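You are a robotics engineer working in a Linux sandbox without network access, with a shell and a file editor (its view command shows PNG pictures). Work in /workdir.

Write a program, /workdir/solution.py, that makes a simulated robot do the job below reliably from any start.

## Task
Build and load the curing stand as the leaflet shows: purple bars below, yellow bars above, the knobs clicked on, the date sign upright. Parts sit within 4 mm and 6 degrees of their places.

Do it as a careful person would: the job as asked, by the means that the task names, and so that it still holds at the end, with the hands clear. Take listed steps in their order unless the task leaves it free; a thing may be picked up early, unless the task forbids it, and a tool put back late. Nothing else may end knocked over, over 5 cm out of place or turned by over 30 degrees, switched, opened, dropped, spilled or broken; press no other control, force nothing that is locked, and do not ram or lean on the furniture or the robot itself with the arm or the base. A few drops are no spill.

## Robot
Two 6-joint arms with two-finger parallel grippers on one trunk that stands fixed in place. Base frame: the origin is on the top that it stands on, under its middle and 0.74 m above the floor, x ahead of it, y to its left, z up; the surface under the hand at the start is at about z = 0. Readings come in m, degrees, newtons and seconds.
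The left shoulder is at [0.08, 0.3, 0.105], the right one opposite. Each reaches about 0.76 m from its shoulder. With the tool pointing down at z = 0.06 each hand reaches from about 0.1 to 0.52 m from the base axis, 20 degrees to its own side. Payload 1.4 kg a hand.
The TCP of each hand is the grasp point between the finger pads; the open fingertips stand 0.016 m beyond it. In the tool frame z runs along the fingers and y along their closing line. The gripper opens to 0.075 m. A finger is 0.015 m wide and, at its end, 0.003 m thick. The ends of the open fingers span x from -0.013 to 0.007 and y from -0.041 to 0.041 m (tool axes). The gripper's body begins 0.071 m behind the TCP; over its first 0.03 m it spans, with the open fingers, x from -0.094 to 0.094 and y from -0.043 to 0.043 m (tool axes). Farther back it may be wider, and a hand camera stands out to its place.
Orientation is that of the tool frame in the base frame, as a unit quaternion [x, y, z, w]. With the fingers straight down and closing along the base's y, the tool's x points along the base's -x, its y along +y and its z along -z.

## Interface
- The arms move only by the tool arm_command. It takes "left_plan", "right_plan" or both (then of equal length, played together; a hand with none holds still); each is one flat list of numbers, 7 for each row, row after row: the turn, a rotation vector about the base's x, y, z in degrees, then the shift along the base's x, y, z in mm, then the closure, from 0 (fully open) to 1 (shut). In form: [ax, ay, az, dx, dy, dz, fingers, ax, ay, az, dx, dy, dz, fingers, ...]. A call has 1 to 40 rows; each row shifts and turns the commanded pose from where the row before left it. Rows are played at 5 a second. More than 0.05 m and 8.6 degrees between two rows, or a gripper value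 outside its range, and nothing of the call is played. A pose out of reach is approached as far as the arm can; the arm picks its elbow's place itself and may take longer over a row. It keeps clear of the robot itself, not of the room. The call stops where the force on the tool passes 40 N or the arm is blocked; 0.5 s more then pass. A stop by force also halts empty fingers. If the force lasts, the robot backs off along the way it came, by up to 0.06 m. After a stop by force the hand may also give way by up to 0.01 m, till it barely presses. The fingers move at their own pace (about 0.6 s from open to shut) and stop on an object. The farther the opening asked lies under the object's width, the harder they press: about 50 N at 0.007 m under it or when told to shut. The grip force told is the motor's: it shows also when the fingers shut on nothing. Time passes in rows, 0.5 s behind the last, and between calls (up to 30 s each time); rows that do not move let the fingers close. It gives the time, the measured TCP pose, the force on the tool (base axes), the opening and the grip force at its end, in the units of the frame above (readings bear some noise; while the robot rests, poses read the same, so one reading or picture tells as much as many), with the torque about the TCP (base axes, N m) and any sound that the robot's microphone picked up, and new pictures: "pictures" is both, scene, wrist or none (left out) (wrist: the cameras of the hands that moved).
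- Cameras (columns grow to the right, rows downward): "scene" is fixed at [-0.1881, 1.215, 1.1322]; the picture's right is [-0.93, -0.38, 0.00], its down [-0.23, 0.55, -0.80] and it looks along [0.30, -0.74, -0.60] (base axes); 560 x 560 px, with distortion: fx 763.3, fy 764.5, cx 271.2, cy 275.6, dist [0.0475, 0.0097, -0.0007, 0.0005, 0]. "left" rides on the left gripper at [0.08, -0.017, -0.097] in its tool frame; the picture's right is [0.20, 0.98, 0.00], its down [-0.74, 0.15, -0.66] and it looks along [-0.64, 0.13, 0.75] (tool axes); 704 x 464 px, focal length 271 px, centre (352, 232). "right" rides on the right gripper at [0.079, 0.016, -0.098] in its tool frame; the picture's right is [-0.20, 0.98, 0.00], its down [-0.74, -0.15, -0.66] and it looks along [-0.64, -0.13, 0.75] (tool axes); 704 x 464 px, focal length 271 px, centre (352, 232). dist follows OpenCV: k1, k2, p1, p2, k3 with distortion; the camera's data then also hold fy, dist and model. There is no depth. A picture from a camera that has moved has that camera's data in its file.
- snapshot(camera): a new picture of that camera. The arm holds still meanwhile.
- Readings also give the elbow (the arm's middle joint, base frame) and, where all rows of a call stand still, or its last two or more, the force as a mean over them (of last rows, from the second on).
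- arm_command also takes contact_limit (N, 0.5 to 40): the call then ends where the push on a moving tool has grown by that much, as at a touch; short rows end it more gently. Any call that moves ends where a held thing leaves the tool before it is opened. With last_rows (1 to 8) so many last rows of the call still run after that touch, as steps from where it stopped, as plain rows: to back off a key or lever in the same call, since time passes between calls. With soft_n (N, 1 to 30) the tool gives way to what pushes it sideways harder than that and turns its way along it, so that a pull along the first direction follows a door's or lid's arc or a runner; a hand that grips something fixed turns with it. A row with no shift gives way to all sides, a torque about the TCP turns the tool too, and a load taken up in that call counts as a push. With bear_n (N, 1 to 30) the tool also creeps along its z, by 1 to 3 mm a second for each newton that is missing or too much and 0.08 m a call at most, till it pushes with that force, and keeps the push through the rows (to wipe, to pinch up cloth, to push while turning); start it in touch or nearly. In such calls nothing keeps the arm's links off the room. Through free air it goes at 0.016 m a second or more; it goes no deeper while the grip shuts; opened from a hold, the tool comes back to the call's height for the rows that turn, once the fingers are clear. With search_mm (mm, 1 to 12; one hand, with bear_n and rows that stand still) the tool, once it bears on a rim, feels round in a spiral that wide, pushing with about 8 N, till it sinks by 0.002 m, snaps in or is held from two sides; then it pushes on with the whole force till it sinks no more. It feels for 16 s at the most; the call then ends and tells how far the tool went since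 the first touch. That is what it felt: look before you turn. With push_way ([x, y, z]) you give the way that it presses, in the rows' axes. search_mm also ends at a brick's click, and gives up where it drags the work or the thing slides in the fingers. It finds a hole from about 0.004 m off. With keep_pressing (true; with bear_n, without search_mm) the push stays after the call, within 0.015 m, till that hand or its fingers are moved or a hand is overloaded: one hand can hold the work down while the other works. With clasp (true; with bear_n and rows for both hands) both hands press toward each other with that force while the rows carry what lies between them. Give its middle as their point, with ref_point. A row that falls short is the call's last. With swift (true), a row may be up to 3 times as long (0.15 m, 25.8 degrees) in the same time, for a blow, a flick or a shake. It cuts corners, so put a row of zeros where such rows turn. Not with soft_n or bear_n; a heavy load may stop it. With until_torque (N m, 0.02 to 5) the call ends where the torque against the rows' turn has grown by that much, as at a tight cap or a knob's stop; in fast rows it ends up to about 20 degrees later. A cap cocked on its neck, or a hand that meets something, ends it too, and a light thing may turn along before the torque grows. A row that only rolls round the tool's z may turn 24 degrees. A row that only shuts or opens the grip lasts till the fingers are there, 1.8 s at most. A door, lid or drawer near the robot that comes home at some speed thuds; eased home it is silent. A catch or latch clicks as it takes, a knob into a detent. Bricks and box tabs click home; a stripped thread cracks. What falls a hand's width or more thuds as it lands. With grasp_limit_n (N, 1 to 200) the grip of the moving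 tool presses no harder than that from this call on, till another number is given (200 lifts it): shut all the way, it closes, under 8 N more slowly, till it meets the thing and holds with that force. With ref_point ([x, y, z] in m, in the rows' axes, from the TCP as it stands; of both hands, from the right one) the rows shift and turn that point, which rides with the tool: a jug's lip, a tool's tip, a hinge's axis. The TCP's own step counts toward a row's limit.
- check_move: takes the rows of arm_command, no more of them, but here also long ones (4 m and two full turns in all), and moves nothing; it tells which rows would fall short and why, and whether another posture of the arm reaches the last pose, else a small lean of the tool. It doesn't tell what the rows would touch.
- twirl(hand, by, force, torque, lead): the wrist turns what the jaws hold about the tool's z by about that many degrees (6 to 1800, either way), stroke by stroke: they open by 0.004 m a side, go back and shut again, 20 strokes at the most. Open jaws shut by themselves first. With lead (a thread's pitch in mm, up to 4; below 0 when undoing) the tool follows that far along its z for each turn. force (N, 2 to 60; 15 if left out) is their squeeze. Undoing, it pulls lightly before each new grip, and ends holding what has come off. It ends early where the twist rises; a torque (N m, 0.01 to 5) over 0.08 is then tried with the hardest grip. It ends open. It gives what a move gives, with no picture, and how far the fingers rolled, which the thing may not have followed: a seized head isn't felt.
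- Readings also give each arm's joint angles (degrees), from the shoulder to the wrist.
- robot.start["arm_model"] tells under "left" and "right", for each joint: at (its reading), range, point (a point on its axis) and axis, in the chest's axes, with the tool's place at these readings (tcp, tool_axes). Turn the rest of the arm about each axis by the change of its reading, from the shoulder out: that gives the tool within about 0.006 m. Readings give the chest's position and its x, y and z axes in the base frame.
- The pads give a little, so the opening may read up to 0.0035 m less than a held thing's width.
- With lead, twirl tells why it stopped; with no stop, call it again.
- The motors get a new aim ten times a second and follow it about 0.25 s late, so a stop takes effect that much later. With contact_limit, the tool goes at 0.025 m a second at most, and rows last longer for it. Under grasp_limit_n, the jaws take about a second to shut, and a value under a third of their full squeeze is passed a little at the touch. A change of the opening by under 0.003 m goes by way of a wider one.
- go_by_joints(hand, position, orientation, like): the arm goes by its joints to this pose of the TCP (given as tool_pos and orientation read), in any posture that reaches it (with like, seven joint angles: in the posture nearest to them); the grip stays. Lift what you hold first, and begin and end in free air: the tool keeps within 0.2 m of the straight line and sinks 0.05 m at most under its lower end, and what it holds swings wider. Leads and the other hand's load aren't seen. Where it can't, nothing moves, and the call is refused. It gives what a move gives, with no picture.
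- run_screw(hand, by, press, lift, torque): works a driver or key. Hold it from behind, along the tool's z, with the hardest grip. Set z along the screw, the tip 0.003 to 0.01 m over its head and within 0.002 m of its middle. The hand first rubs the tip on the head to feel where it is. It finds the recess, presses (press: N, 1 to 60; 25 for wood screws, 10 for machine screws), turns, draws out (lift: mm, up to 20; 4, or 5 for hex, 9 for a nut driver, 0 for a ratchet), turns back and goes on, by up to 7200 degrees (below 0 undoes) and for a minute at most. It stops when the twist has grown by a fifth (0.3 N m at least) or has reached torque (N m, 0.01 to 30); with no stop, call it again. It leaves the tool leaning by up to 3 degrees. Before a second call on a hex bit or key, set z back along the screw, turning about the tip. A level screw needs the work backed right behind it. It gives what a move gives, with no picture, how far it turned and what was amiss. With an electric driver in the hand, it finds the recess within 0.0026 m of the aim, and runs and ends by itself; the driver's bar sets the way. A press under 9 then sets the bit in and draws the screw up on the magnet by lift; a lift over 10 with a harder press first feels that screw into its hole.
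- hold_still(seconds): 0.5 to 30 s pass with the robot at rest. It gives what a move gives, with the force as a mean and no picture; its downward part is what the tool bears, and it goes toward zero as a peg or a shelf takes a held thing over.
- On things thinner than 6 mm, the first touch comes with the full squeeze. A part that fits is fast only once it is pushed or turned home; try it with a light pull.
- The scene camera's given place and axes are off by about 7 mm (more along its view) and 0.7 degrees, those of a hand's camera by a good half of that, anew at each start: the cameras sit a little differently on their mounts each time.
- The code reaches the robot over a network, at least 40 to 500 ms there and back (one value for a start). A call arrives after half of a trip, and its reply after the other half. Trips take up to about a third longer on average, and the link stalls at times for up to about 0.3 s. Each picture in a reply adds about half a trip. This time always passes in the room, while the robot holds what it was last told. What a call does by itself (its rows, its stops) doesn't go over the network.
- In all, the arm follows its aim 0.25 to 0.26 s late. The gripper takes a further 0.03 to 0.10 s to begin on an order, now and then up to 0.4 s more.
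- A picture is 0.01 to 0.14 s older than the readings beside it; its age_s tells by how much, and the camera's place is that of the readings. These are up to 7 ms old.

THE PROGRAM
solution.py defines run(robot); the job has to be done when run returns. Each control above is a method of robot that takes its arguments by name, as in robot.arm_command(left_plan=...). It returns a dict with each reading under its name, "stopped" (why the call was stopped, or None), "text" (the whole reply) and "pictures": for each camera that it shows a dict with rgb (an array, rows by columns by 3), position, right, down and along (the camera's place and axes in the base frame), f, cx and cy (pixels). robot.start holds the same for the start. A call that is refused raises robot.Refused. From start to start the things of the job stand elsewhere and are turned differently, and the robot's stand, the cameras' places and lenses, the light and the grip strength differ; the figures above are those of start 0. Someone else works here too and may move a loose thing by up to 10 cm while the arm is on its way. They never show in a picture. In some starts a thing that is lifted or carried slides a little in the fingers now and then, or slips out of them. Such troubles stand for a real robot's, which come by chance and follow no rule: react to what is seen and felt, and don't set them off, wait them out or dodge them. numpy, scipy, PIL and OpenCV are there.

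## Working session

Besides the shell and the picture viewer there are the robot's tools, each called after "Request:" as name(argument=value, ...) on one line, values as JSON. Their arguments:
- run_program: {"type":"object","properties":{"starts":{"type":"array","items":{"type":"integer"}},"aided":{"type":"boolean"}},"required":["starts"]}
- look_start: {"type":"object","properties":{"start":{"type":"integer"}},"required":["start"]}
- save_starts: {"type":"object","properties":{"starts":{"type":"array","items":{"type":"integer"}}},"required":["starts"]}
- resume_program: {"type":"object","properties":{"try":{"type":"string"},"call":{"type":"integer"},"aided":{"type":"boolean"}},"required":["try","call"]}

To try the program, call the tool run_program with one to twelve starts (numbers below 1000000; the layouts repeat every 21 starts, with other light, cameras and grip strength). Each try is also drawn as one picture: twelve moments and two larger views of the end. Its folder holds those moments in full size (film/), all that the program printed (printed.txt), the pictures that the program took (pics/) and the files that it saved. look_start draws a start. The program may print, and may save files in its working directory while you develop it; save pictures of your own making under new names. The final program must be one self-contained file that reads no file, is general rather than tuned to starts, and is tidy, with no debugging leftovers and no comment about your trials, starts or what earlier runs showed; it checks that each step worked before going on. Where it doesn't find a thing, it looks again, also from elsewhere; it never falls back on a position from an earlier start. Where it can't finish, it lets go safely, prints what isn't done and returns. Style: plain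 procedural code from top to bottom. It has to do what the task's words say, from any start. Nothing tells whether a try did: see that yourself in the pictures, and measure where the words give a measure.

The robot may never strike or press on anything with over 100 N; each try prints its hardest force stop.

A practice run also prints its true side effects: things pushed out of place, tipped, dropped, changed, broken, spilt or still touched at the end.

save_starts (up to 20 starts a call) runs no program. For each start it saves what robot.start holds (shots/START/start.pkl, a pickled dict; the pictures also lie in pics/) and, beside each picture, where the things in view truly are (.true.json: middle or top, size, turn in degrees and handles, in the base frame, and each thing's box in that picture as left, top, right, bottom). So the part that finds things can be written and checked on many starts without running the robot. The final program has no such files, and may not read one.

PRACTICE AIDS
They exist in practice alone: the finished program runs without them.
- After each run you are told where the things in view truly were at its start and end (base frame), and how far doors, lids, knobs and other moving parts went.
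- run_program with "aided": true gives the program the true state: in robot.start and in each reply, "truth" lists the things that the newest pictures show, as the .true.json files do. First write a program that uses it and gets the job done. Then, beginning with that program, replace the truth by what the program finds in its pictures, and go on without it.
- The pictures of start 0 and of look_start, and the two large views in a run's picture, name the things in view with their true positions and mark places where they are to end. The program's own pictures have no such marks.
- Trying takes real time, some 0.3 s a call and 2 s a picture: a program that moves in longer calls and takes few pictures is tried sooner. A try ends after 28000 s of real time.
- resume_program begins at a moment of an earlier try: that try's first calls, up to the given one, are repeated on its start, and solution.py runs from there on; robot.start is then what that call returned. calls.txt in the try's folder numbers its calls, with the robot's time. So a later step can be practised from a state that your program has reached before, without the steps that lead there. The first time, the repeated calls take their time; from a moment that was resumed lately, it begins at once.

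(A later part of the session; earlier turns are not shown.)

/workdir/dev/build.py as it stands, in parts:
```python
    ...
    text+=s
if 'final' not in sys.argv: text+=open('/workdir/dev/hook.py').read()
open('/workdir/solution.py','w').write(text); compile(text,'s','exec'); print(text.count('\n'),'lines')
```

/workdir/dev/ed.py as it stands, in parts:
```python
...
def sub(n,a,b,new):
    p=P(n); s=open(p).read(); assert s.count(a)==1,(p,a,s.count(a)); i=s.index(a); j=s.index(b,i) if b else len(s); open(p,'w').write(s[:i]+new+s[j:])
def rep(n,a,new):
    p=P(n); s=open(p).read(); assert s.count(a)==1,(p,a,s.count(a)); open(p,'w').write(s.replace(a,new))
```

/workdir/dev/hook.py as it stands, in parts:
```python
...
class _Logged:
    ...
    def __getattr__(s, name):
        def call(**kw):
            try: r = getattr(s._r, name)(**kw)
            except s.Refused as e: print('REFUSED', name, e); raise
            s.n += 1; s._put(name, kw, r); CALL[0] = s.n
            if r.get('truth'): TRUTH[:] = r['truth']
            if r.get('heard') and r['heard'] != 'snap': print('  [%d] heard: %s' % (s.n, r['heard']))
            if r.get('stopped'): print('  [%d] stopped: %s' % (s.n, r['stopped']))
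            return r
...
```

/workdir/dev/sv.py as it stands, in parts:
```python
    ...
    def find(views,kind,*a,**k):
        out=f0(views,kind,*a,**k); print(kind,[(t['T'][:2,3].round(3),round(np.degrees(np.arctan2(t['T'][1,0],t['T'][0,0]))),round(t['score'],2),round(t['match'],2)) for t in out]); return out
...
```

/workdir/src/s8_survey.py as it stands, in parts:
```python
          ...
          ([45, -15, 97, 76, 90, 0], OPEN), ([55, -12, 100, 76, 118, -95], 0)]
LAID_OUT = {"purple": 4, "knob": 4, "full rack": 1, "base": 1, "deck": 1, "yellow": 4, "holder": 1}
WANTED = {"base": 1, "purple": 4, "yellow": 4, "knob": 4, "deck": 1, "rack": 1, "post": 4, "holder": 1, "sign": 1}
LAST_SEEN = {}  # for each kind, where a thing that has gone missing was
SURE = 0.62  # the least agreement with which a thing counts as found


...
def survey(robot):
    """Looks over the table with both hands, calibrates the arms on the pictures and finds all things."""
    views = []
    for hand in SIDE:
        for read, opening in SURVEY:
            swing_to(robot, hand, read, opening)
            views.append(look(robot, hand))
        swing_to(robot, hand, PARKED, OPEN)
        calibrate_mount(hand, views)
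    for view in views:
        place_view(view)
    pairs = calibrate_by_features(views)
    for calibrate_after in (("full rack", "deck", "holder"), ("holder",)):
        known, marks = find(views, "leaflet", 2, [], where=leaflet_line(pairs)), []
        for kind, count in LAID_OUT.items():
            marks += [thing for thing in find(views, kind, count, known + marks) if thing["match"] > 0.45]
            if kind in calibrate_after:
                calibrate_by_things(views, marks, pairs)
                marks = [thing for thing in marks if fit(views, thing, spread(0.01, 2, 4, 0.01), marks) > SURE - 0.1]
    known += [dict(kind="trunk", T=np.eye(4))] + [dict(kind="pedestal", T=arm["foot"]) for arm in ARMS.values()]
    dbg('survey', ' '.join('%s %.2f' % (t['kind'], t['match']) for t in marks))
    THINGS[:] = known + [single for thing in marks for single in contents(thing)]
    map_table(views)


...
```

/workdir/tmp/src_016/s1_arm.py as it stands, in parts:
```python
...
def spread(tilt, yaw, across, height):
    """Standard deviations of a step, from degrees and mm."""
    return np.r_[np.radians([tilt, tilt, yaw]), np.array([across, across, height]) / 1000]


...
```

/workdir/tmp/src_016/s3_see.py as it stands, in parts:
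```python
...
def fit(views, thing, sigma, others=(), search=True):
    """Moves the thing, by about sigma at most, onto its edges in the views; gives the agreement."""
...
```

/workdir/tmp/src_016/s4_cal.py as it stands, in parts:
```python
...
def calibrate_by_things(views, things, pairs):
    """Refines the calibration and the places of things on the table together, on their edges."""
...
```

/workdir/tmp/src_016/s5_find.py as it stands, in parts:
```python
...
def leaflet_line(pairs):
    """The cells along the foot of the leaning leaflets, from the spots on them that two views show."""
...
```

```bash
cd /workdir/src; cat s9_work.py
```

```text
from s8_survey import *


# ---------------------------------------------------------------- taking and placing

# How widely each try feels round for the seat, and how far it sinks in each row.
SEARCHES = np.array([(2, 0.55), (3, 0.4), (4, 0.4), (3, 0.3), (5, 0.3), (4, 0.3)]) / 1000


def see_stand(view, kind):
    """Fits the part of the stand that the next parts go on, and moves all that is built along with it."""
    anchor = the(kind)
    posts = [thing for thing in with_riders(anchor) if thing["kind"] == "post"]
    riders = [("post", inv(anchor["T"]) @ post["T"]) for post in posts]
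    seen = refit([view], dict(anchor, riders=riders), spread(0.08, 0.3, 1.5, 0.6), without(anchor, *posts))
    dbg('  stand', kind, '%.2f %d' % (seen['match'], seen['shown']), step_between(anchor['T'], seen['T'])[3:] * 1e3, np.degrees(step_between(anchor['T'], seen['T'])[:3]), 'doubt', seen['doubt'][3:] * 1e3)
    if seen["match"] > 0.5:
        move_along(the("base"), seen["T"] @ inv(anchor["T"]))
    elif seen["shown"] > 80:
        raise RuntimeError("the stand is not where it was")


def holds(hand, width):
    return -0.0045 < ARMS[hand]["width"] - width < 0.002 and ARMS[hand]["width"] > 0.001


def see_load(view, thing):
    """Fits the held thing, which can only have slid or turned between the pads; gives how far it has newly slid down."""
    if not holds(view["hand"], thing["width"]):
        raise RuntimeError(f"the {thing['kind']} part has slipped")
    back = inv(view["tool"])
    others = [dict(other, T=back @ other["T"]) for other in without(thing)]
    in_hand, down = dict(view, tool=np.eye(4), C=back @ view["C"]), -back[:3, Z] * [1, 0, 1]
    if thing["kind"] == "knob":  # too small and round to show a tilt, or a slide along the line of sight
        tries = [dict(thing, T=thing["taken"])]
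        fit([in_hand], tries[0], np.r_[np.radians([0.2, 0.2, 0.2]), 0.0012, 0.0005, 0.0003], others)
    else:
        sigma = np.r_[np.radians([0.4, 2.5, 0.4]), 0.0012, 0.0005, 0.0012]
        tries = [refit([in_hand], dict(thing, T=shift(*(drop * down)) @ thing["taken"]), sigma, others) for drop in np.arange(5) * 0.005]
    held = max(tries, key=lambda seen: seen["match"] + 0.06 * (seen is tries[0]))
    slid = (held["T"] - thing["taken"])[:3, 3] @ down
    dbg('  load', '%.2f %d' % (held['match'], held['shown']), '(%.2f)' % tries[0]['match'], step_between(thing['taken'], held['T'])[3:] * 1e3, np.degrees(step_between(thing['taken'], held['T'])[:3]), 'doubt', held['doubt'][3:] * 1e3, truth(dict(thing, T=view['tool'] @ held['T'])))
    if held["match"] > 0.35:
        thing["grip"] = held["T"]
    thing["T"] = view["tool"] @ thing["grip"]
    if held["match"] < SURE or slid < 0.003:
        return 0
    thing["taken"] = held["T"]
    return slid


def see_target(view, thing):
    """A fitted copy of the thing that is to be taken; a fallen knob is tried in all the ways that it can rest."""
    resting = spread(0.15, 2, 3, 0.4)
    tries = [refit([view], thing, spread(2, 2, 3, 1.5) if thing.get("tumbled") else resting, without(thing))]
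    if thing["kind"] == "knob" and thing.get("tumbled"):
        spot = shift(*(thing["T"] @ [0, 0, 0.011, 1])[:2], 0)
        poses = [spot, *(spot @ turn(Z, np.arange(0, 360, 20)) @ RESTS["knob"][1])]
        tries += [refit([view], dict(thing, T=T, tumbled=False), resting, without(thing)) for T in poses]
    dbg('  tries', ' '.join('%.2f' % t['match'] for t in tries)) if len(tries) > 1 else None
    return max(tries, key=lambda seen: seen["match"] + 0.03 * (seen is tries[0]))


def take(robot, move):
    """Looks at the thing from close by, grips it and lifts it. False if it has to be planned for anew."""
    hand, thing, tool = move["hand"], move["thing"], move["take"]
    kind = PARTS[thing["kind"]]
    width = kind["widths"][move["grip"]]
    travel(robot, hand, joints_of(hand, backed(tool, kind["rise"])), widest_opening(hand, tool, width))
    seen = see_target(look(robot, hand), thing)
    step = step_between(thing["T"], seen["T"])
    dbg('  target', 'open %.0f' % (ARMS[hand]['opening'] * 1e3), '%.2f %d' % (seen['match'], seen['shown']), step[3:] * 1e3, np.degrees(step[:3]), 'doubt', seen['doubt'][3:] * 1e3, truth(seen))
    if seen["match"] < SURE:
        if "on" not in thing:
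            lose(thing)
        raise RuntimeError(f"the {thing['kind']} part is not where it was")
    tool = seen["T"] @ inv(thing["T"]) @ tool
    thing.update(seen)
    if np.linalg.norm(step[3:]) > 0.008 or np.linalg.norm(step[:3]) > np.radians(8):
        return False
    slide(robot, hand, backed(tool, 0.004))
    if settle(robot, hand, tool, 0.0012) > 0.005:
        raise RuntimeError(f"the hand does not get round the {thing['kind']} part")
    set_jaws(robot, hand, 0)
    dbg('  shut', ARMS[hand]['width'], step_between(tool, tool_now(hand))[3:] * 1e3)
    if not holds(hand, width):
        raise RuntimeError(f"the grip on the {thing['kind']} part has failed")
    grip = shift(*(inv(tool_now(hand)) @ tool)[:3, 3] * [1, 0, 1]) @ inv(kind["grips"][move["grip"]])
    thing.update(grip=grip, taken=grip, width=width, home=(tool_now(hand) @ grip, thing.pop("on", None)))
    ARMS[hand]["load"] = thing
    ease(robot, hand, backed(tool, kind["entry"] + 0.008))
    slide(robot, hand, backed(tool, kind["rise"]))
    return True


def line_up(robot, hand, anchor, seat):
    """Looks at the load and the stand, and gives the tool's pose at which the load is in its seat."""
    thing, view = ARMS[hand]["load"], look(robot, hand)
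    see_load(view, thing)
    if anchor:
        see_stand(view, anchor)
    seat = the(anchor)["T"] @ seat if anchor else seat
    dbg('  miss', step_between(thing['T'], seat)[3:] * 1e3, np.degrees(step_between(thing['T'], seat)[:3]))
    return seat @ inv(thing["grip"])


def snapped(hand):
    return ARMS[hand]["heard"].rfind("snap") > ARMS[hand]["heard"].rfind("pop")


def open_jaws(robot, hand, by):
    relax(robot, hand)
    set_jaws(robot, hand, min(ARMS[hand]["width"] + by, OPEN))


def click_on(robot, hand, goal):
    """Presses the knob harder and harder until it snaps on and stays on when the jaws open."""
    for force in (3, 8, 13):
        ease(robot, hand, goal, 0.0015, 0.001 * (force < 5), force)
        if snapped(hand):
            open_jaws(robot, hand, 0.008)
            if snapped(hand):
                return True
            set_jaws(robot, hand, 0)
        elif tool_now(hand)[Z, 3] - goal[Z, 3] > 0.006:
            break
    return False


def sinks_in(robot, hand, goal, depth):
    """Pushes the load home lightly; False if it stays above its seat by more than it has slid in the fingers."""
    if tool_now(hand)[Z, 3] - goal[Z, 3] < max(depth - 0.003, 0.0035):
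        ease(robot, hand, goal, 0.0015, 0.001 * (depth > 0), 3)
    height = tool_now(hand)[Z, 3] - goal[Z, 3]
    return height < 0.0035 or height - see_load(look(robot, hand), ARMS[hand]["load"]) < 0.0035


def seat_load(robot, hand, seat, depth, anchor=None):
    """Carries the load over its seat (a pose on the anchor, or on the table), and feels it in by that depth."""
    thing = ARMS[hand]["load"]
    rise = PARTS[thing["kind"]]["rise"]
    travel(robot, hand, joints_of(hand, up((the(anchor)["T"] @ seat if anchor else seat) @ inv(thing["grip"]), rise)), load=thing)
    for circle, pace in SEARCHES:
        goal = line_up(robot, hand, anchor, seat)
        slide(robot, hand, up(goal, depth + 0.008))
        settle(robot, hand, up(goal, depth + 0.005))
        goal = line_up(robot, hand, anchor, seat)
        if (np.abs(step_between(tool_now(hand), up(goal, depth + 0.005))[3:]) > [0.0008, 0.0008, 0.003]).any():
            settle(robot, hand, up(goal, depth + 0.005))
        ARMS[hand]["heard"] = ""
        ease(robot, hand, up(goal, max(depth - 0.0075, -0.001)), pace, circle * (depth > 0))
        if click_on(robot, hand, goal) if thing["kind"] == "knob" and anchor else sinks_in(robot, hand, goal, depth):
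            return
        relax(robot, hand)
        back_out(robot, hand)
    raise RuntimeError(f"the {thing['kind']} part does not go in")


def let_go(robot, hand):
    """Opens the jaws a little and draws the hand back."""
    ARMS[hand].update(load=None, droop=np.zeros(6))
    if ARMS[hand]["opening"] == 0:
        open_jaws(robot, hand, 0.015)
    back_out(robot, hand)


def stand_upright(robot, hand, seat):
    """Lets the sign drop to the slot's floor between half-open jaws, and guides its top edge upright with them."""
    sign, slot = ARMS[hand]["load"], place_pose("sign", 0)
    pinched = the("base")["T"] @ seat @ shift(0, 0, 0.037)
    guide = moved(pinched, np.r_[np.radians(5) * slot[:3, X], up(slot, 0.042)[:3, 3] - pinched[:3, 3]]) @ shift(0, 0, -0.037) @ inv(sign["grip"])
    relax(robot, hand)
    for attempt in range(4):
        if attempt:
            ease(robot, hand, guide)
            settle(robot, hand, guide, 0.0012)
        set_jaws(robot, hand, 0.0075)
        if not attempt:
            ease(robot, hand, guide, 0.001)
        set_jaws(robot, hand, 0.018)
        ease(robot, hand, up(guide, 0.025))
        seen = refit([look(robot, hand)], dict(sign, T=slot), spread(3, 0.5, 0.5, 0.7), without(sign))
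        dbg('  upright', '%.2f %d' % (seen['match'], seen['shown']), (inv(slot) @ seen['T'])[:3, 3] * 1e3, np.degrees(step_between(np.eye(4), inv(slot) @ seen['T'])[:3]), truth(seen))
        if seen["T"][Z, Z] > np.cos(np.radians(3.5)):
            break


def check_place(robot, hand, thing):
    """Looks whether the thing that was let go sits in its place."""
    view = look(robot, hand)
    see_stand(view, "deck" if thing["kind"] == "deck" else PARTS[thing["kind"]]["anchor"])
    seen = refit([view], thing, spread(2, 1.5, 1.5, 1.5), without(thing))
    dbg('  check', '%.2f %d' % (seen['match'], seen['shown']), step_between(thing['T'], seen['T'])[3:] * 1e3, np.degrees(step_between(thing['T'], seen['T'])[:3]), 'doubt', seen['doubt'][3:] * 1e3, truth(thing))
    if thing["kind"] != "knob" and seen["shown"] > 15 and (seen["match"] < 0.4 or not sits_in(seen, thing["place"])):
        del thing["place"], thing["on"]
        thing.update(T=seen["T"], tumbled=True)
        raise RuntimeError(f"the {thing['kind']} part is not in its place")


def choose_move(robot, kind, chance):
    """Plans the next move for a part of that kind, and makes sure that the arm can go through with it."""
    for _ in range(40):
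        move = plan_move(kind, chance)
        hand, rise = move["hand"], PARTS[kind]["rise"]
        dbg(kind, hand, 'grip', move['grip'], 'place', move['place'], '%.1f' % move['rating'], move['thing']['T'][:3, 3])
        park(robot, "left" if hand == "right" else "right")
        load, width = dict(kind=kind, grip=inv(PARTS[kind]["grips"][move["grip"]])), PARTS[kind]["widths"][move["grip"]]
        ends = joints_of(hand, np.array([backed(move["take"], rise), up(move["put"], rise)]))
        openings = widest_opening(hand, move["take"], width), min(width + 0.014, OPEN)
        strikes = 2 * [tool for tool, opening in zip((move["take"], move["put"]), openings) if not in_reach(robot, hand, tool, opening)]
        if not strikes and find_path(hand, *ends, width, obstacles(hand, move["thing"]), load) is None:
            strikes = [move["take"], move["put"]]
        if not strikes:
            return move
        STRUCK[hand] += [joints_of(hand, tool) for tool in strikes]
    raise RuntimeError(f"no hand gets to a {kind} part and its place")


def carry_out(robot, move):
    """Takes one part and sets it in its place, or on a spot of the table."""
    hand, thing = move["hand"], move["thing"]
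    kind = PARTS[thing["kind"]]
    seat = move["put"] @ inv(kind["grips"][move["grip"]])
    if move["place"] is not None:
        seat = inv(the(kind["anchor"])["T"]) @ seat
    if thing["kind"] == "deck" and move["place"] is not None:  # once in the hand, it hides the posts
        travel(robot, hand, joints_of(hand, up(move["put"], kind["rise"])))
        see_stand(look(robot, hand), "base")
    if not take(robot, move):
        return
    if move["place"] is None:
        seat_load(robot, hand, seat, 0)
        thing.update(T=shift(*seat[:2, 3], 0) if thing["kind"] == "knob" and seat[Z, Z] > 0.5 else seat, tumbled=False, shifted=True)
        let_go(robot, hand)
        return
    seat_load(robot, hand, seat, kind["entry"] - kind["releases"][move["grip"], Z, 3], kind["anchor"])
    thing.update(T=place_pose(thing["kind"], move["place"]), place=move["place"], on="base", tumbled=False)
    if thing["kind"] == "sign":
        stand_upright(robot, hand, seat)
    let_go(robot, hand)
    check_place(robot, hand, thing)


def put_back(robot, hand):
    """Sets the load down where it was taken; if that has failed before, on whatever lies under it."""
    thing = ARMS[hand]["load"]
    home, carrier = thing.pop("home", (None, None))
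    relax(robot, hand)
    if home is None:
        take_stock(robot.arm_command(**{hand + "_plan": [0, 0, 0, 0, 0, -10, 1] * 35}, contact_limit=8), hand)
        thing.update(T=tool_now(hand) @ thing["grip"], tumbled=True)
        ARMS[hand]["hover"] = tool_now(hand)[Z, 3] + 0.04
        return
    back_out(robot, hand)
    seat_load(robot, hand, home, PARTS[thing["kind"]]["entry"] if carrier else 0)
    thing.update(T=home, **({"on": carrier} if carrier else {}))


def clear_hands(robot):
    """Puts back what a hand still holds, notes what it has lost, and parks both hands."""
    for hand, arm in ARMS.items():
        thing = arm["load"]
        if thing and "place" not in thing and holds(hand, thing["width"]):
            put_back(robot, hand)
        elif thing and "place" not in thing:
            thing["T"] = tool_now(hand) @ thing["grip"]
            lose(thing)
        if np.abs(arm["aim"] - PARKED).max() > 3:
            let_go(robot, hand)
            park(robot, hand)
            arm["command"] = tool_of(hand, PARKED, told=True)  # after a stop, only a move to a full pose tells the command exactly
            robot.go_by_joints(hand=hand, position=arm["command"][:3, 3].tolist(), like=np.insert(PARKED, 2, 0).tolist(),
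                               orientation=Rotation.from_matrix(arm["command"][:3, :3]).as_quat().tolist())


def go_on(robot):
    troubles, in_doubt = 0, any(map(missing, WANTED))
    for _ in range(100):
        kind, move = next((kind for kind in STEPS if free_places(kind)), None), None
        if kind is None or troubles > 7:
            break
        checkpoint()
        try:
            if in_doubt:
                clear_hands(robot)
                look_again(robot)
                in_doubt = False
                continue
            base = the("base")
            if len(with_riders(base)) == 1 and "shifted" not in base and troubles < 3 and room_for_sign(base["T"]) < 4:
                kind = "base"
            move = choose_move(robot, kind, min(troubles, 3))
            carry_out(robot, move)
            troubles = 0 if "place" in move["thing"] else troubles
        except (RuntimeError, robot.Refused) as trouble:
            print("Trouble:", trouble)
            troubles, in_doubt = troubles + 1, True
            if move:
                STRUCK[move["hand"]] += [joints_of(move["hand"], move["put" if ARMS[move["hand"]]["load"] else "take"])]
    checkpoint()
    for _ in range(4):
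        try:
            clear_hands(robot)
            break
        except (RuntimeError, robot.Refused) as trouble:
            print("Trouble:", trouble)
    left = [f"{len(free_places(kind))} x {kind}" for kind in STEPS if free_places(kind)]
    print("Not done: " + ", ".join(left) if left else "The stand is built and loaded.")


def run(robot):
    raise_hands(robot)
    survey(robot)
    go_on(robot)
```

```bash
cd /workdir/dev; cat sv.py; cat lg.py; cat ed.py; cat ld.py; cat t_j.py; cat t_n.py; cat scenes.py
```

```text
from lg import *
import s8_survey as S, s4_cal
from s8_survey import *
import time
S.dbg=print
def survey_views(run):
    L=log(run); r0=L[0][2]
    CALIBRATION[:]=0
    for hand in SIDE:
        ARMS[hand].clear(); ARMS[hand].update(foot=FOOT[hand]@turn(1,-1),offsets=np.zeros(6),mount=inv(told_tool(r0,hand))@told_camera(r0['pictures'][hand]))
    R=[L[n][2] for n in pics(L)[:16]]
    return L,[dict(r,pictures={k:dict(p,rgb=cv2.imdecode(p['rgb'],1)) for k,p in r['pictures'].items()}) for r in R]
def replay(run):
    L,R=survey_views(run); it=iter(R); V=[]
    S.swing_to=lambda *a: None
    def look(robot,hand): V.append(make_view(next(it),hand)); return V[-1]
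    S.look=look; S.survey(None); return L,V
if __name__=='__main__':
    f0=S.find
    def find(views,kind,*a,**k):
        out=f0(views,kind,*a,**k); print(kind,[(t['T'][:2,3].round(3),round(np.degrees(np.arctan2(t['T'][1,0],t['T'][0,0]))),round(t['score'],2),round(t['match'],2)) for t in out]); return out
    S.find=find
    t=time.time(); L,V=replay(sys.argv[1]); print(time.time()-t)
    for t in L[0][2]['truth']: print(t['name'],t['centre'],t['yaw'])
    show([draw(V[k],THINGS,scale=1) for k in (8,11,12,13,14,15)],2)
from ld import *
from s6_plan import *
def runs(n): return sorted(glob.glob('/workdir/runs/%03d_*'%n))
def log(run):
    if isinstance(run,int): run=runs(run)[0]
    elif '/' not in run: run='/workdir/runs/'+run
    out={}
    with open(run+'/log.pk','rb') as f:
        while True:
            try: n,name,kw,r,state=pickle.load(f)
            except EOFError: break
            out[n]=(name,kw,r,state)
    return out
def view_at(L,n,hand=None):
    name,kw,r,state=L[n]; hand=hand or list(r['pictures'])[0]
    r=dict(r,pictures={k:dict(p,rgb=cv2.imdecode(p['rgb'],1)) for k,p in r['pictures'].items()})
    ARMS.update(state[0]); THINGS[:]=state[1]
    return make_view(r,hand)
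def pics(L): return [n for n in L if L[n][2].get('pictures') and L[n][0]!='start']
def commands(L,h):
    T=told_tool(L[min(L)][2],h); out={}
    for n in L:
        for row in np.reshape(L[n][1].get(h+'_plan',[]),(-1,7)): T=moved(T,np.r_[np.radians(row[:3]),row[3:6]/1e3])
        out[n]=T
    return out
def torque(r,h):
    q=told_joints(r,h); A=tool_of(h,q,True); J=np.array([step_between(A,B) for B in tool_of(h,q+.01*np.eye(6),True)])/np.radians(.01)
    return J@np.r_[r[h+'_ft_torque'],r[h+'_ft_force']]
def P(n):
    import glob; return glob.glob('/workdir/src/s%s_*.py'%n)[0]
def sub(n,a,b,new):
    p=P(n); s=open(p).read(); assert s.count(a)==1,(p,a,s.count(a)); i=s.index(a); j=s.index(b,i) if b else len(s); open(p,'w').write(s[:i]+new+s[j:])
def rep(n,a,new):
    p=P(n); s=open(p).read(); assert s.count(a)==1,(p,a,s.count(a)); open(p,'w').write(s.replace(a,new))
import sys,pickle,glob; sys.path.insert(0,'/workdir/src')
import numpy as np
np.set_printoptions(precision=2,suppress=True,linewidth=200)
def replies(run):
    return [(h,r) for h,T,r,prev in pickle.load(open(f'/workdir/runs/{run}/log.pkl','rb')) if h in r.get('pictures',{})]
SURV=['006_start2']+sorted(f.split('/')[-1] for f in glob.glob('/workdir/runs/007_*') if glob.glob(f+'/log.pkl'))
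import cv2
def init(R):
    import s1_arm as a, s4_cal as c
    c.CALIBRATION[:]=0
    for hand in a.SIDE:
        r=[r for h,r in R if h==hand][0]
        a.ARMS[hand]=dict(foot=a.FOOT[hand]@a.turn(1,-1),offsets=np.zeros(6),mount=a.inv(a.told_tool(r,hand))@a.told_camera(r['pictures'][hand]))
def draw(v,things,others=None,scale=2,crop=None,extra=()):
    import s3_see as s
    im=cv2.resize(np.clip(v['image'],0,255).astype(np.uint8)[:,:,::-1],None,fx=scale,fy=scale,interpolation=cv2.INTER_CUBIC); U=[]
    for t in things:
        uv=s.seen_edges(v,t,others if others is not None else list(things)+s.hand_parts(v))['uv']; U.append(uv)
        for p in uv: cv2.circle(im,tuple((((p+.5)*scale-.5)*16).astype(int)),10,(255,0,0) if t['kind'] not in('purple',) else (0,255,0),-1,cv2.LINE_AA,4)
    if isinstance(crop,str):
        a=np.vstack(U); crop=np.r_[np.maximum(a.min(0)-14,0),a.max(0)+14] if len(a) else [0,0,50,50]
    if crop is not None:
        c=(np.array(crop)*scale).astype(int); im=im[c[1]:c[3],c[0]:c[2]]
    return im
def show(ims,cols=2,scale=1):
    from mont import mont
    mont(ims,'/workdir/tmp/m.png',cols,scale)
KIND={'curing stand base':'base','slatted deck':'deck','corner post':'post','new lavender soap bar':'purple','new calendula soap bar':'yellow','date sign':'sign','post knob':'knob'}
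def truth_things(R):
    import s1_arm as a
    out={}
    for h,r in R:
        for t in r.get('truth') or []:
            k=KIND[t['name']]; c=t['centre']
            z={'purple':.03,'yellow':.03,'post':.006,'sign':.008}.get(k,0)
            out[(k,round(c[0],2),round(c[1],2))]=dict(kind=k,T=a.shift(c[0],c[1],z)@a.turn(2,t['yaw'])@a.shift(0,0.0145*(k=='base'),0))
    return list(out.values())

def save_cal(run,extra=None):
    import s1_arm as a
    pickle.dump((dict(a.ARMS),None,extra),open(f'/workdir/runs/{run}/cal.pkl','wb'))
def load_cal(run):
    import s1_arm as a
    arms,T,extra=pickle.load(open(f'/workdir/runs/{run}/cal.pkl','rb')); a.ARMS.update(arms)
    return extra
from scenes import *
import time,sys
MOUNT=shift(0.08,0,-0.097)
for n in (SURV+[6,7,9,10]+list(range(12,20)))[int(sys.argv[1])::2]:
    set_scene(n); t0=time.time(); msg=[]
    for h in SIDE: ARMS[h].setdefault('mount',MOUNT)
    for kind in PARTS:
        sc=[]
        for _ in range(8):
            if not free_places(kind): break
            try: m=plan_move(kind,0)
            except RuntimeError as e:
                loose=[t for t in THINGS if t['kind']==kind and 'place' not in t]; p=free_places(kind)[0]
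                if loose: sc.append('X%s'%loose[0]['T'][:2,3]); loose[0].update(T=place_pose(kind,p),place=p)
                else: THINGS.append(dict(kind=kind,T=place_pose(kind,p),place=p))
                continue
            if m['place'] is None: sc.append('relay%s%.0f'%(m['thing']['T'][:2,3],m['rating'])); m['thing']['T']=m['put']@inv(PARTS[kind]['grips'][m['grip']])
            else:
                if m['rating']<11 or kind in('sign','deck'): sc.append('%s%d:%.1f'%(m['hand'][0],m['grip'],m['rating']))
                m['thing'].update(T=place_pose(kind,m['place']),place=m['place'])
        if sc: msg.append(kind+' '+' '.join(sc))
    print(n,the('base')['T'][:2,3],'%.0fs'%(time.time()-t0),'; '.join(msg),flush=True)
# a part lies anywhere in some rest: can it be brought to its place?
from scenes import *
import time,sys
MOUNT=shift(0.08,0,-0.097)
rng=np.random.default_rng(int(sys.argv[1]))
for n in SURV[int(sys.argv[1])::2]:
  for kind,rest in (('post',0),('knob',1),('knob',2)):
    set_scene(n)
    for h in SIDE: ARMS[h].setdefault('mount',MOUNT)
    for k in PARTS:
        L=[t for t in THINGS if t['kind']==k]
        for p,t in enumerate(L[:len(PARTS[k]['places'])]):
            if k==kind and p==3: thing=t; break
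            t.update(T=place_pose(k,p),place=p)
        if k==kind: break
    while True:
        T=shift(rng.uniform(.12,.45),rng.uniform(-.35,.4),0)@turn(Z,rng.uniform(0,360))@RESTS[kind][rest]
        P=apply(T,SHAPES[kind]['points'])
        if free_space(P,0,without(thing)).min()>0.004 and under(LITTER,P).min()>0: break
    thing['T']=T; t0=time.time(); msg=[]
    for _ in range(6):
        try: m=plan_move(kind,0)
        except RuntimeError as e: msg.append('X'); break
        thing['T']=m['put']@inv(PARTS[kind]['grips'][m['grip']])
        msg.append('%s%d:%.0f->%s z%.0f'%(m['hand'][0],m['grip'],m['rating'],m['place'] if m['place'] is not None else thing['T'][:2,3],thing['T'][2,2]))
        if m['place'] is not None: break
    print(n,kind,rest,T[:2,3],'%.0fs'%(time.time()-t0),' | '.join(msg),flush=True)
from top import *
from s6_plan import *
import json
def truth_scene(n):
    out={}
    for f in glob.glob(f'/workdir/shots/{n}/pics/*.true.json'):
        for t in json.load(open(f))['things']:
            k=KIND[t['name']]; c=t['centre']; z={'purple':.0296,'yellow':.0296,'post':.006,'sign':.008}.get(k,0)
            out[(k,round(c[0],2),round(c[1],2))]=dict(kind=k,T=shift(c[0],c[1],z)@turn(2,t['yaw'])@shift(0,0.0145*(k=='base'),0))
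    A=list(out.values()); of=lambda k:[t for t in A if t['kind']==k]
    for s in of('sign'): A.append(dict(kind='holder',T=s['T']@shift(0,0,-.008)))
    P=of('post')
    if len(P)==4:
        c=np.mean([t['T'][:3,3] for t in P],0); d=P[0]['T'][:3,3]-P[1]['T'][:3,3]; A.append(dict(kind='rack',T=shift(c[0],c[1],0)@turn(Z,np.degrees(np.arctan2(d[1],d[0])))))
    d=of('deck')[0]['T']; A.append(dict(kind='leaflet',T=shift(d[0,3]+.072,d[1,3]+.2,0)@turn(Y,30)))
    return A+[dict(kind='trunk',T=np.eye(4))]+[dict(kind='pedestal',T=FOOT[h]) for h in SIDE]
def set_scene(n):
    if isinstance(n,str): load_cal(n); A,C=pickle.load(open(f'../runs/{n}/scene.pkl','rb'))
    else:
        A,C=truth_scene(n),1
        for h in SIDE: ARMS[h].update(foot=FOOT[h]@turn(Y,-1),offsets=np.zeros(6))
    for t in A:
        if t['kind']=='sign' and t['T'][0,1]<0: t['T']=t['T']@turn(Z,180)
    THINGS[:]=A; CLUTTER[:]=C; LITTER[:]=pickle.load(open(f'../runs/{n}/litter.pkl','rb')) if isinstance(n,str) else 1
```

```bash
cd /workdir/dev; export OMP_NUM_THREADS=1 OPENBLAS_NUM_THREADS=1; ls ../runs; (python sv.py 016_start48 2>&1 | head -20 | cut -c1-260) & (sleep 1; python sv.py 016_start49 2>&1 | head -20 | cut -c1-260 > /workdir/tmp/o49.txt); wait; cat /workdir/tmp/o49.txt
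```

```text
002_start1
003_start2
004_start2
005_start13
005_start14
005_start16
005_start6
006_start2
007_start21
007_start22
007_start24
007_start25
007_start26
007_start29
007_start32
008_start37
009_start37
010_start37
011_start37
012_start37
013_start44
013_start53
013_start55
014_start44
015_start43
015_start44
015_start45
015_start51
015_start53
015_start55
015_start60
016_start43
016_start47
016_start48
016_start49
016_start50
016_start51
016_start53
016_start54
016_start55
017_start44
leaflet [(array([0.53, 0.12]), 0, np.float32(0.29), np.float64(0.78)), (array([ 0.51, -0.9 ]), -1, np.float32(0.17), np.float64(0.44))]
purple [(array([0.23, 0.14]), 159, np.float32(0.55), np.float64(0.78)), (array([0.28, 0.32]), 156, np.float32(0.53), np.float64(0.77)), (array([0.32, 0.07]), 5, np.float32(0.54), np.float64(0.75)), (array([0.11, 0.1 ]), 107, np.float32(0.52), np.float64(0.71))
knob [(array([0.46, 0.13]), -2, np.float32(0.81), np.float64(0.92)), (array([0.41, 0.07]), 3, np.float32(0.81), np.float64(0.9)), (array([0.33, 0.23]), 5, np.float32(0.83), np.float64(0.86)), (array([0.18, 0.05]), 2, np.float32(0.86), np.float64(0.78))]
full rack [(array([ 0.36, -0.13]), 85, np.float32(0.51), np.float64(0.3))]
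base [(array([ 0.31, -0.13]), -95, np.float32(0.65), np.float64(0.85))]
deck [(array([ 0.46, -0.13]), 90, np.float32(0.65), np.float64(0.88))]
yellow [(array([ 0.15, -0.52]), 11, np.float32(0.49), np.float64(0.96)), (array([ 0.24, -0.35]), 40, np.float32(0.47), np.float64(0.98)), (array([ 0.55, -0.25]), 83, np.float32(0.48), np.float64(0.94)), (array([ 0.15, -0.21]), 111, np.float32(0.4), np.float64(
holder [(array([0.4 , 0.22]), 102, np.float32(0.68), np.float64(0.82))]
leaflet [(array([0.53, 0.12]), 0, np.float32(0.29), np.float64(0.8)), (array([ 0.51, -0.9 ]), -1, np.float32(0.16), np.float64(0.42))]
purple [(array([0.23, 0.14]), 158, np.float32(0.54), np.float64(0.89)), (array([0.28, 0.32]), 157, np.float32(0.52), np.float64(0.88)), (array([0.32, 0.07]), 5, np.float32(0.54), np.float64(0.86)), (array([0.11, 0.1 ]), 106, np.float32(0.52), np.float64(0.88))
knob [(array([0.18, 0.05]), 2, np.float32(0.85), np.float64(0.96)), (array([0.42, 0.07]), 3, np.float32(0.82), np.float64(0.96)), (array([0.33, 0.23]), 5, np.float32(0.83), np.float64(0.92)), (array([0.46, 0.13]), -1, np.float32(0.8), np.float64(0.95))]
full rack [(array([ 0.36, -0.14]), 85, np.float32(0.51), np.float64(0.32))]
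base [(array([ 0.31, -0.13]), -95, np.float32(0.66), np.float64(0.91))]
deck [(array([ 0.45, -0.12]), 89, np.float32(0.65), np.float64(0.89))]
yellow [(array([ 0.15, -0.52]), 11, np.float32(0.49), np.float64(0.97)), (array([ 0.24, -0.35]), 40, np.float32(0.47), np.float64(0.99)), (array([ 0.55, -0.25]), 83, np.float32(0.48), np.float64(0.94)), (array([ 0.15, -0.21]), 111, np.float32(0.39), np.float64
holder [(array([0.4 , 0.22]), 102, np.float32(0.68), np.float64(0.81))]
survey purple 0.88 purple 0.88 purple 0.86 purple 0.88 knob 0.96 knob 0.96 knob 0.93 knob 0.95 base 0.91 deck 0.89 yellow 0.97 yellow 0.99 yellow 0.94 yellow 0.98 holder 0.81
79.90570855140686
curing stand base [0.299, -0.126, 0.013] -95.0
slatted deck [0.455, -0.12, 0.009] -90.0
leaflet [(array([0.53, 0.14]), -1, np.float32(0.27), np.float64(0.65)), (array([ 0.51, -0.83]), -1, np.float32(0.17), np.float64(0.32))]
purple [(array([0.29, 0.15]), 9, np.float32(0.56), np.float64(0.79)), (array([0.21, 0.38]), 67, np.float32(0.55), np.float64(0.69)), (array([0.08, 0.  ]), 81, np.float32(0.47), np.float64(0.67)), (array([0.17, 0.01]), 0, np.float32(0.5), np.float64(0.62))]
knob [(array([0.39, 0.1 ]), 5, np.float32(0.85), np.float64(0.77)), (array([0.34, 0.38]), 1, np.float32(0.77), np.float64(0.75)), (array([ 0.52, -0.24]), 1, np.float32(0.78), np.float64(0.73)), (array([0.49, 0.23]), 0, np.float32(0.77), np.float64(0.66))]
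full rack [(array([ 0.28, -0.08]), 89, np.float32(0.48), np.float64(0.36))]
base [(array([ 0.33, -0.08]), -91, np.float32(0.64), np.float64(0.83))]
deck [(array([ 0.45, -0.08]), 89, np.float32(0.64), np.float64(0.87))]
yellow [(array([ 0.3 , -0.36]), 77, np.float32(0.51), np.float64(0.98)), (array([ 0.21, -0.48]), -4, np.float32(0.54), np.float64(0.87)), (array([ 0.23, -0.31]), 116, np.float32(0.46), np.float64(0.96)), (array([ 0.51, -0.38]), 173, np.float32(0.46), np.float6
holder [(array([0.41, 0.21]), 70, np.float32(0.68), np.float64(0.8))]
leaflet [(array([0.53, 0.15]), -1, np.float32(0.26), np.float64(0.73)), (array([ 0.51, -0.79]), -1, np.float32(0.16), np.float64(0.32))]
purple [(array([0.29, 0.16]), 9, np.float32(0.56), np.float64(0.9)), (array([0.21, 0.39]), 67, np.float32(0.54), np.float64(0.91)), (array([0.17, 0.01]), 0, np.float32(0.49), np.float64(0.84)), (array([0.08, 0.  ]), 81, np.float32(0.47), np.float64(0.87))]
knob [(array([0.39, 0.1 ]), 1, np.float32(0.83), np.float64(0.95)), (array([0.34, 0.38]), -6, np.float32(0.77), np.float64(0.96)), (array([ 0.52, -0.24]), 3, np.float32(0.8), np.float64(0.93)), (array([0.5 , 0.23]), 1, np.float32(0.78), np.float64(0.95))]
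full rack [(array([ 0.37, -0.12]), 89, np.float32(0.47), np.float64(0.37))]
base [(array([ 0.33, -0.08]), -91, np.float32(0.65), np.float64(0.89))]
deck [(array([ 0.45, -0.08]), 89, np.float32(0.65), np.float64(0.88))]
yellow [(array([ 0.3 , -0.36]), 77, np.float32(0.51), np.float64(0.98)), (array([ 0.21, -0.48]), -4, np.float32(0.54), np.float64(0.93)), (array([ 0.23, -0.31]), 116, np.float32(0.46), np.float64(0.97)), (array([ 0.51, -0.38]), 174, np.float32(0.46), np.float6
holder [(array([0.41, 0.21]), 70, np.float32(0.68), np.float64(0.81))]
survey purple 0.90 purple 0.91 purple 0.85 purple 0.87 knob 0.95 knob 0.96 knob 0.92 knob 0.95 base 0.89 deck 0.88 yellow 0.98 yellow 0.93 yellow 0.97 yellow 0.95 holder 0.79
76.08817720413208
curing stand base [0.312, -0.078, 0.013] -90.0
slatted deck [0.455, -0.07, 0.009] -90.0
```

```bash
cd /workdir/dev; export OMP_NUM_THREADS=1 OPENBLAS_NUM_THREADS=1; python - <<'E'
from ed import *
rep(8,'''LAID_OUT = {"purple": 4, "knob": 4, "full rack": 1, "base": 1, "deck": 1, "yellow": 4, "holder": 1}
''','''LAID_OUT = {"purple": 4, "knob": 4, "full rack": 1, "base": 1, "deck": 1, "yellow": 4, "holder": 1}
WOODEN = 2 * ("full rack", "base", "deck")  # they mimic one another, so one that is missed is sought again
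# The table is searched twice, in stages; after each the calibration is refined on what has been found.
SEARCH_STAGES = ([("purple", "knob", "full rack"), WOODEN[1:], ("yellow", "holder")], [("purple", "knob", *WOODEN, "yellow", "holder")])
''')
sub(8,'    for calibrate_after in','    known += [dict(kind="trunk"','''    for stages in SEARCH_STAGES:
        known, marks = find(views, "leaflet", 2, [], where=leaflet_line(pairs)), []
        for kinds in stages:
            for kind in kinds:
                if count := LAID_OUT[kind] - sum(thing["kind"] == kind for thing in marks):
                    marks += [thing for thing in find(views, kind, count, known + marks) if thing["match"] > 0.45]
            calibrate_by_things(views, marks, pairs)
            marks = [thing for thing in marks if fit(views, thing, spread(0.01, 2, 4, 0.01), marks) > SURE - 0.1]
''')
E
(python sv.py 016_start48 2>&1 | grep -E "rack|survey|^[0-9]" | cut -c1-260) & (sleep 1; python sv.py 016_start49 2>&1 | grep -E "rack|survey|^[0-9]"| cut -c1-260 > /workdir/tmp/o49.txt); wait; cat /workdir/tmp/o49.txt
```

```text
full rack [(array([ 0.36, -0.13]), 85, np.float32(0.51), np.float64(0.3))]
full rack [(array([ 0.41, -0.4 ]), 78, np.float32(0.45), np.float64(0.82))]
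full rack [(array([ 0.36, -0.14]), 85, np.float32(0.51), np.float64(0.33))]
full rack [(array([ 0.41, -0.39]), 78, np.float32(0.46), np.float64(0.87))]
survey purple 0.88 purple 0.88 purple 0.86 purple 0.88 knob 0.96 knob 0.96 knob 0.92 knob 0.95 base 0.90 deck 0.90 full rack 0.86 yellow 0.97 yellow 0.95 yellow 0.99 yellow 0.98 holder 0.81
84.71521520614624
full rack [(array([ 0.28, -0.08]), 89, np.float32(0.48), np.float64(0.36))]
full rack [(array([ 0.4 , -0.36]), 83, np.float32(0.45), np.float64(0.83))]
full rack [(array([ 0.37, -0.12]), 88, np.float32(0.47), np.float64(0.38))]
full rack [(array([ 0.4 , -0.36]), 82, np.float32(0.45), np.float64(0.86))]
survey purple 0.91 purple 0.91 purple 0.87 purple 0.87 knob 0.95 knob 0.96 knob 0.95 knob 0.94 base 0.89 deck 0.89 full rack 0.85 yellow 0.98 yellow 0.95 yellow 0.97 yellow 0.98 holder 0.79
80.708979845047
```

```bash
cd /workdir/dev; export OMP_NUM_THREADS=1 OPENBLAS_NUM_THREADS=1; sed -i 's/for kind in PARTS:/for kind in STEPS:/' t_j.py; sed -i 's/for k in PARTS:/for k in STEPS:/; s/,(.knob.,2))/)/' t_n.py; python - <<'E'
p='/workdir/dev/hook.py'; s=open(p).read()
s=s.replace("        def call(**kw):\n","        def call(**kw):\n            if s.n > 1150: raise KeyError('call cap')\n")
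open(p,'w').write(s)
E
(timeout 560 python t_j.py 0 > ../tmp/j0.txt 2>&1) & (timeout 560 python t_j.py 1 > ../tmp/j1.txt 2>&1); wait; cat ../tmp/j0.txt ../tmp/j1.txt
```

```text
006_start2 [0.32 0.18] 16s deck l5:15.3; sign l4:15.1
007_start22 [ 0.32 -0.12] 20s deck r8:15.5; yellow r19:9.6 l63:8.2; sign l5:14.6
007_start25 [0.32 0.2 ] 17s deck l2:15.0; sign l4:14.3
007_start29 [0.31 0.18] 15s deck l2:15.5; sign l5:14.9
6 [ 0.31 -0.13] 14s deck r12:15.6; sign l5:14.6
9 [ 0.33 -0.21] 11s deck r10:15.1; yellow r63:8.5; sign l37:13.6
12 [ 0.3  -0.23] 12s deck r10:15.1; sign r4:13.9
14 [ 0.32 -0.  ] 14s deck r6:15.0; yellow l25:10.7; sign l4:15.0
16 [0.32 0.09] 14s deck l13:15.3; yellow l5:10.2; sign l4:15.0
18 [0.28 0.12] 14s purple l67:10.7; deck l5:15.6; sign l4:15.0
007_start21 [ 0.25 -0.06] 16s purple r21:8.6; deck r6:15.2; sign l38:11.4
007_start24 [0.18 0.03] 17s deck l4:15.5; yellow l26:5.5; sign l5:14.0
007_start26 [ 0.31 -0.12] 16s deck r8:15.5; sign l5:14.5
007_start32 [0.23 0.33] 35s deck l4:14.8; knob relay[0.39 0.78]15; yellow l63:7.8; sign X[0.28 0.71]
7 [ 0.33 -0.08] 13s deck r6:15.3; sign l5:14.8
10 [0.29 0.18] 15s deck l2:15.2; sign l4:15.1
13 [ 0.3  -0.03] 13s deck r12:15.6; sign l16:12.9
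15 [ 0.29 -0.21] 11s deck r9:15.1; yellow r4:10.4; sign r36:14.1
17 [0.31 0.18] 13s deck l5:15.5; sign l4:15.0
19 [0.31 0.28] 15s deck l3:15.1; yellow l72:9.5; sign l5:14.8
```

```bash
cd /workdir/runs; grep -n "Trouble\|heard\|stopped" 016_start48/printed.txt 016_start50/printed.txt | cut -c1-200; grep -n -B32 "deck part is not in its place" 016_start48/printed.txt | cut -c1-220
```

```text
016_start48/printed.txt:50:Trouble: the purple part is not where it was
016_start48/printed.txt:190:Trouble: the stand is not where it was
016_start48/printed.txt:250:  [516] heard: pop
016_start48/printed.txt:339:Trouble: the hand does not get round the yellow part
016_start48/printed.txt:340:Trouble: the right arm was stopped: a pose is out of reach
016_start50/printed.txt:287:Trouble: the yellow part is not in its place
```

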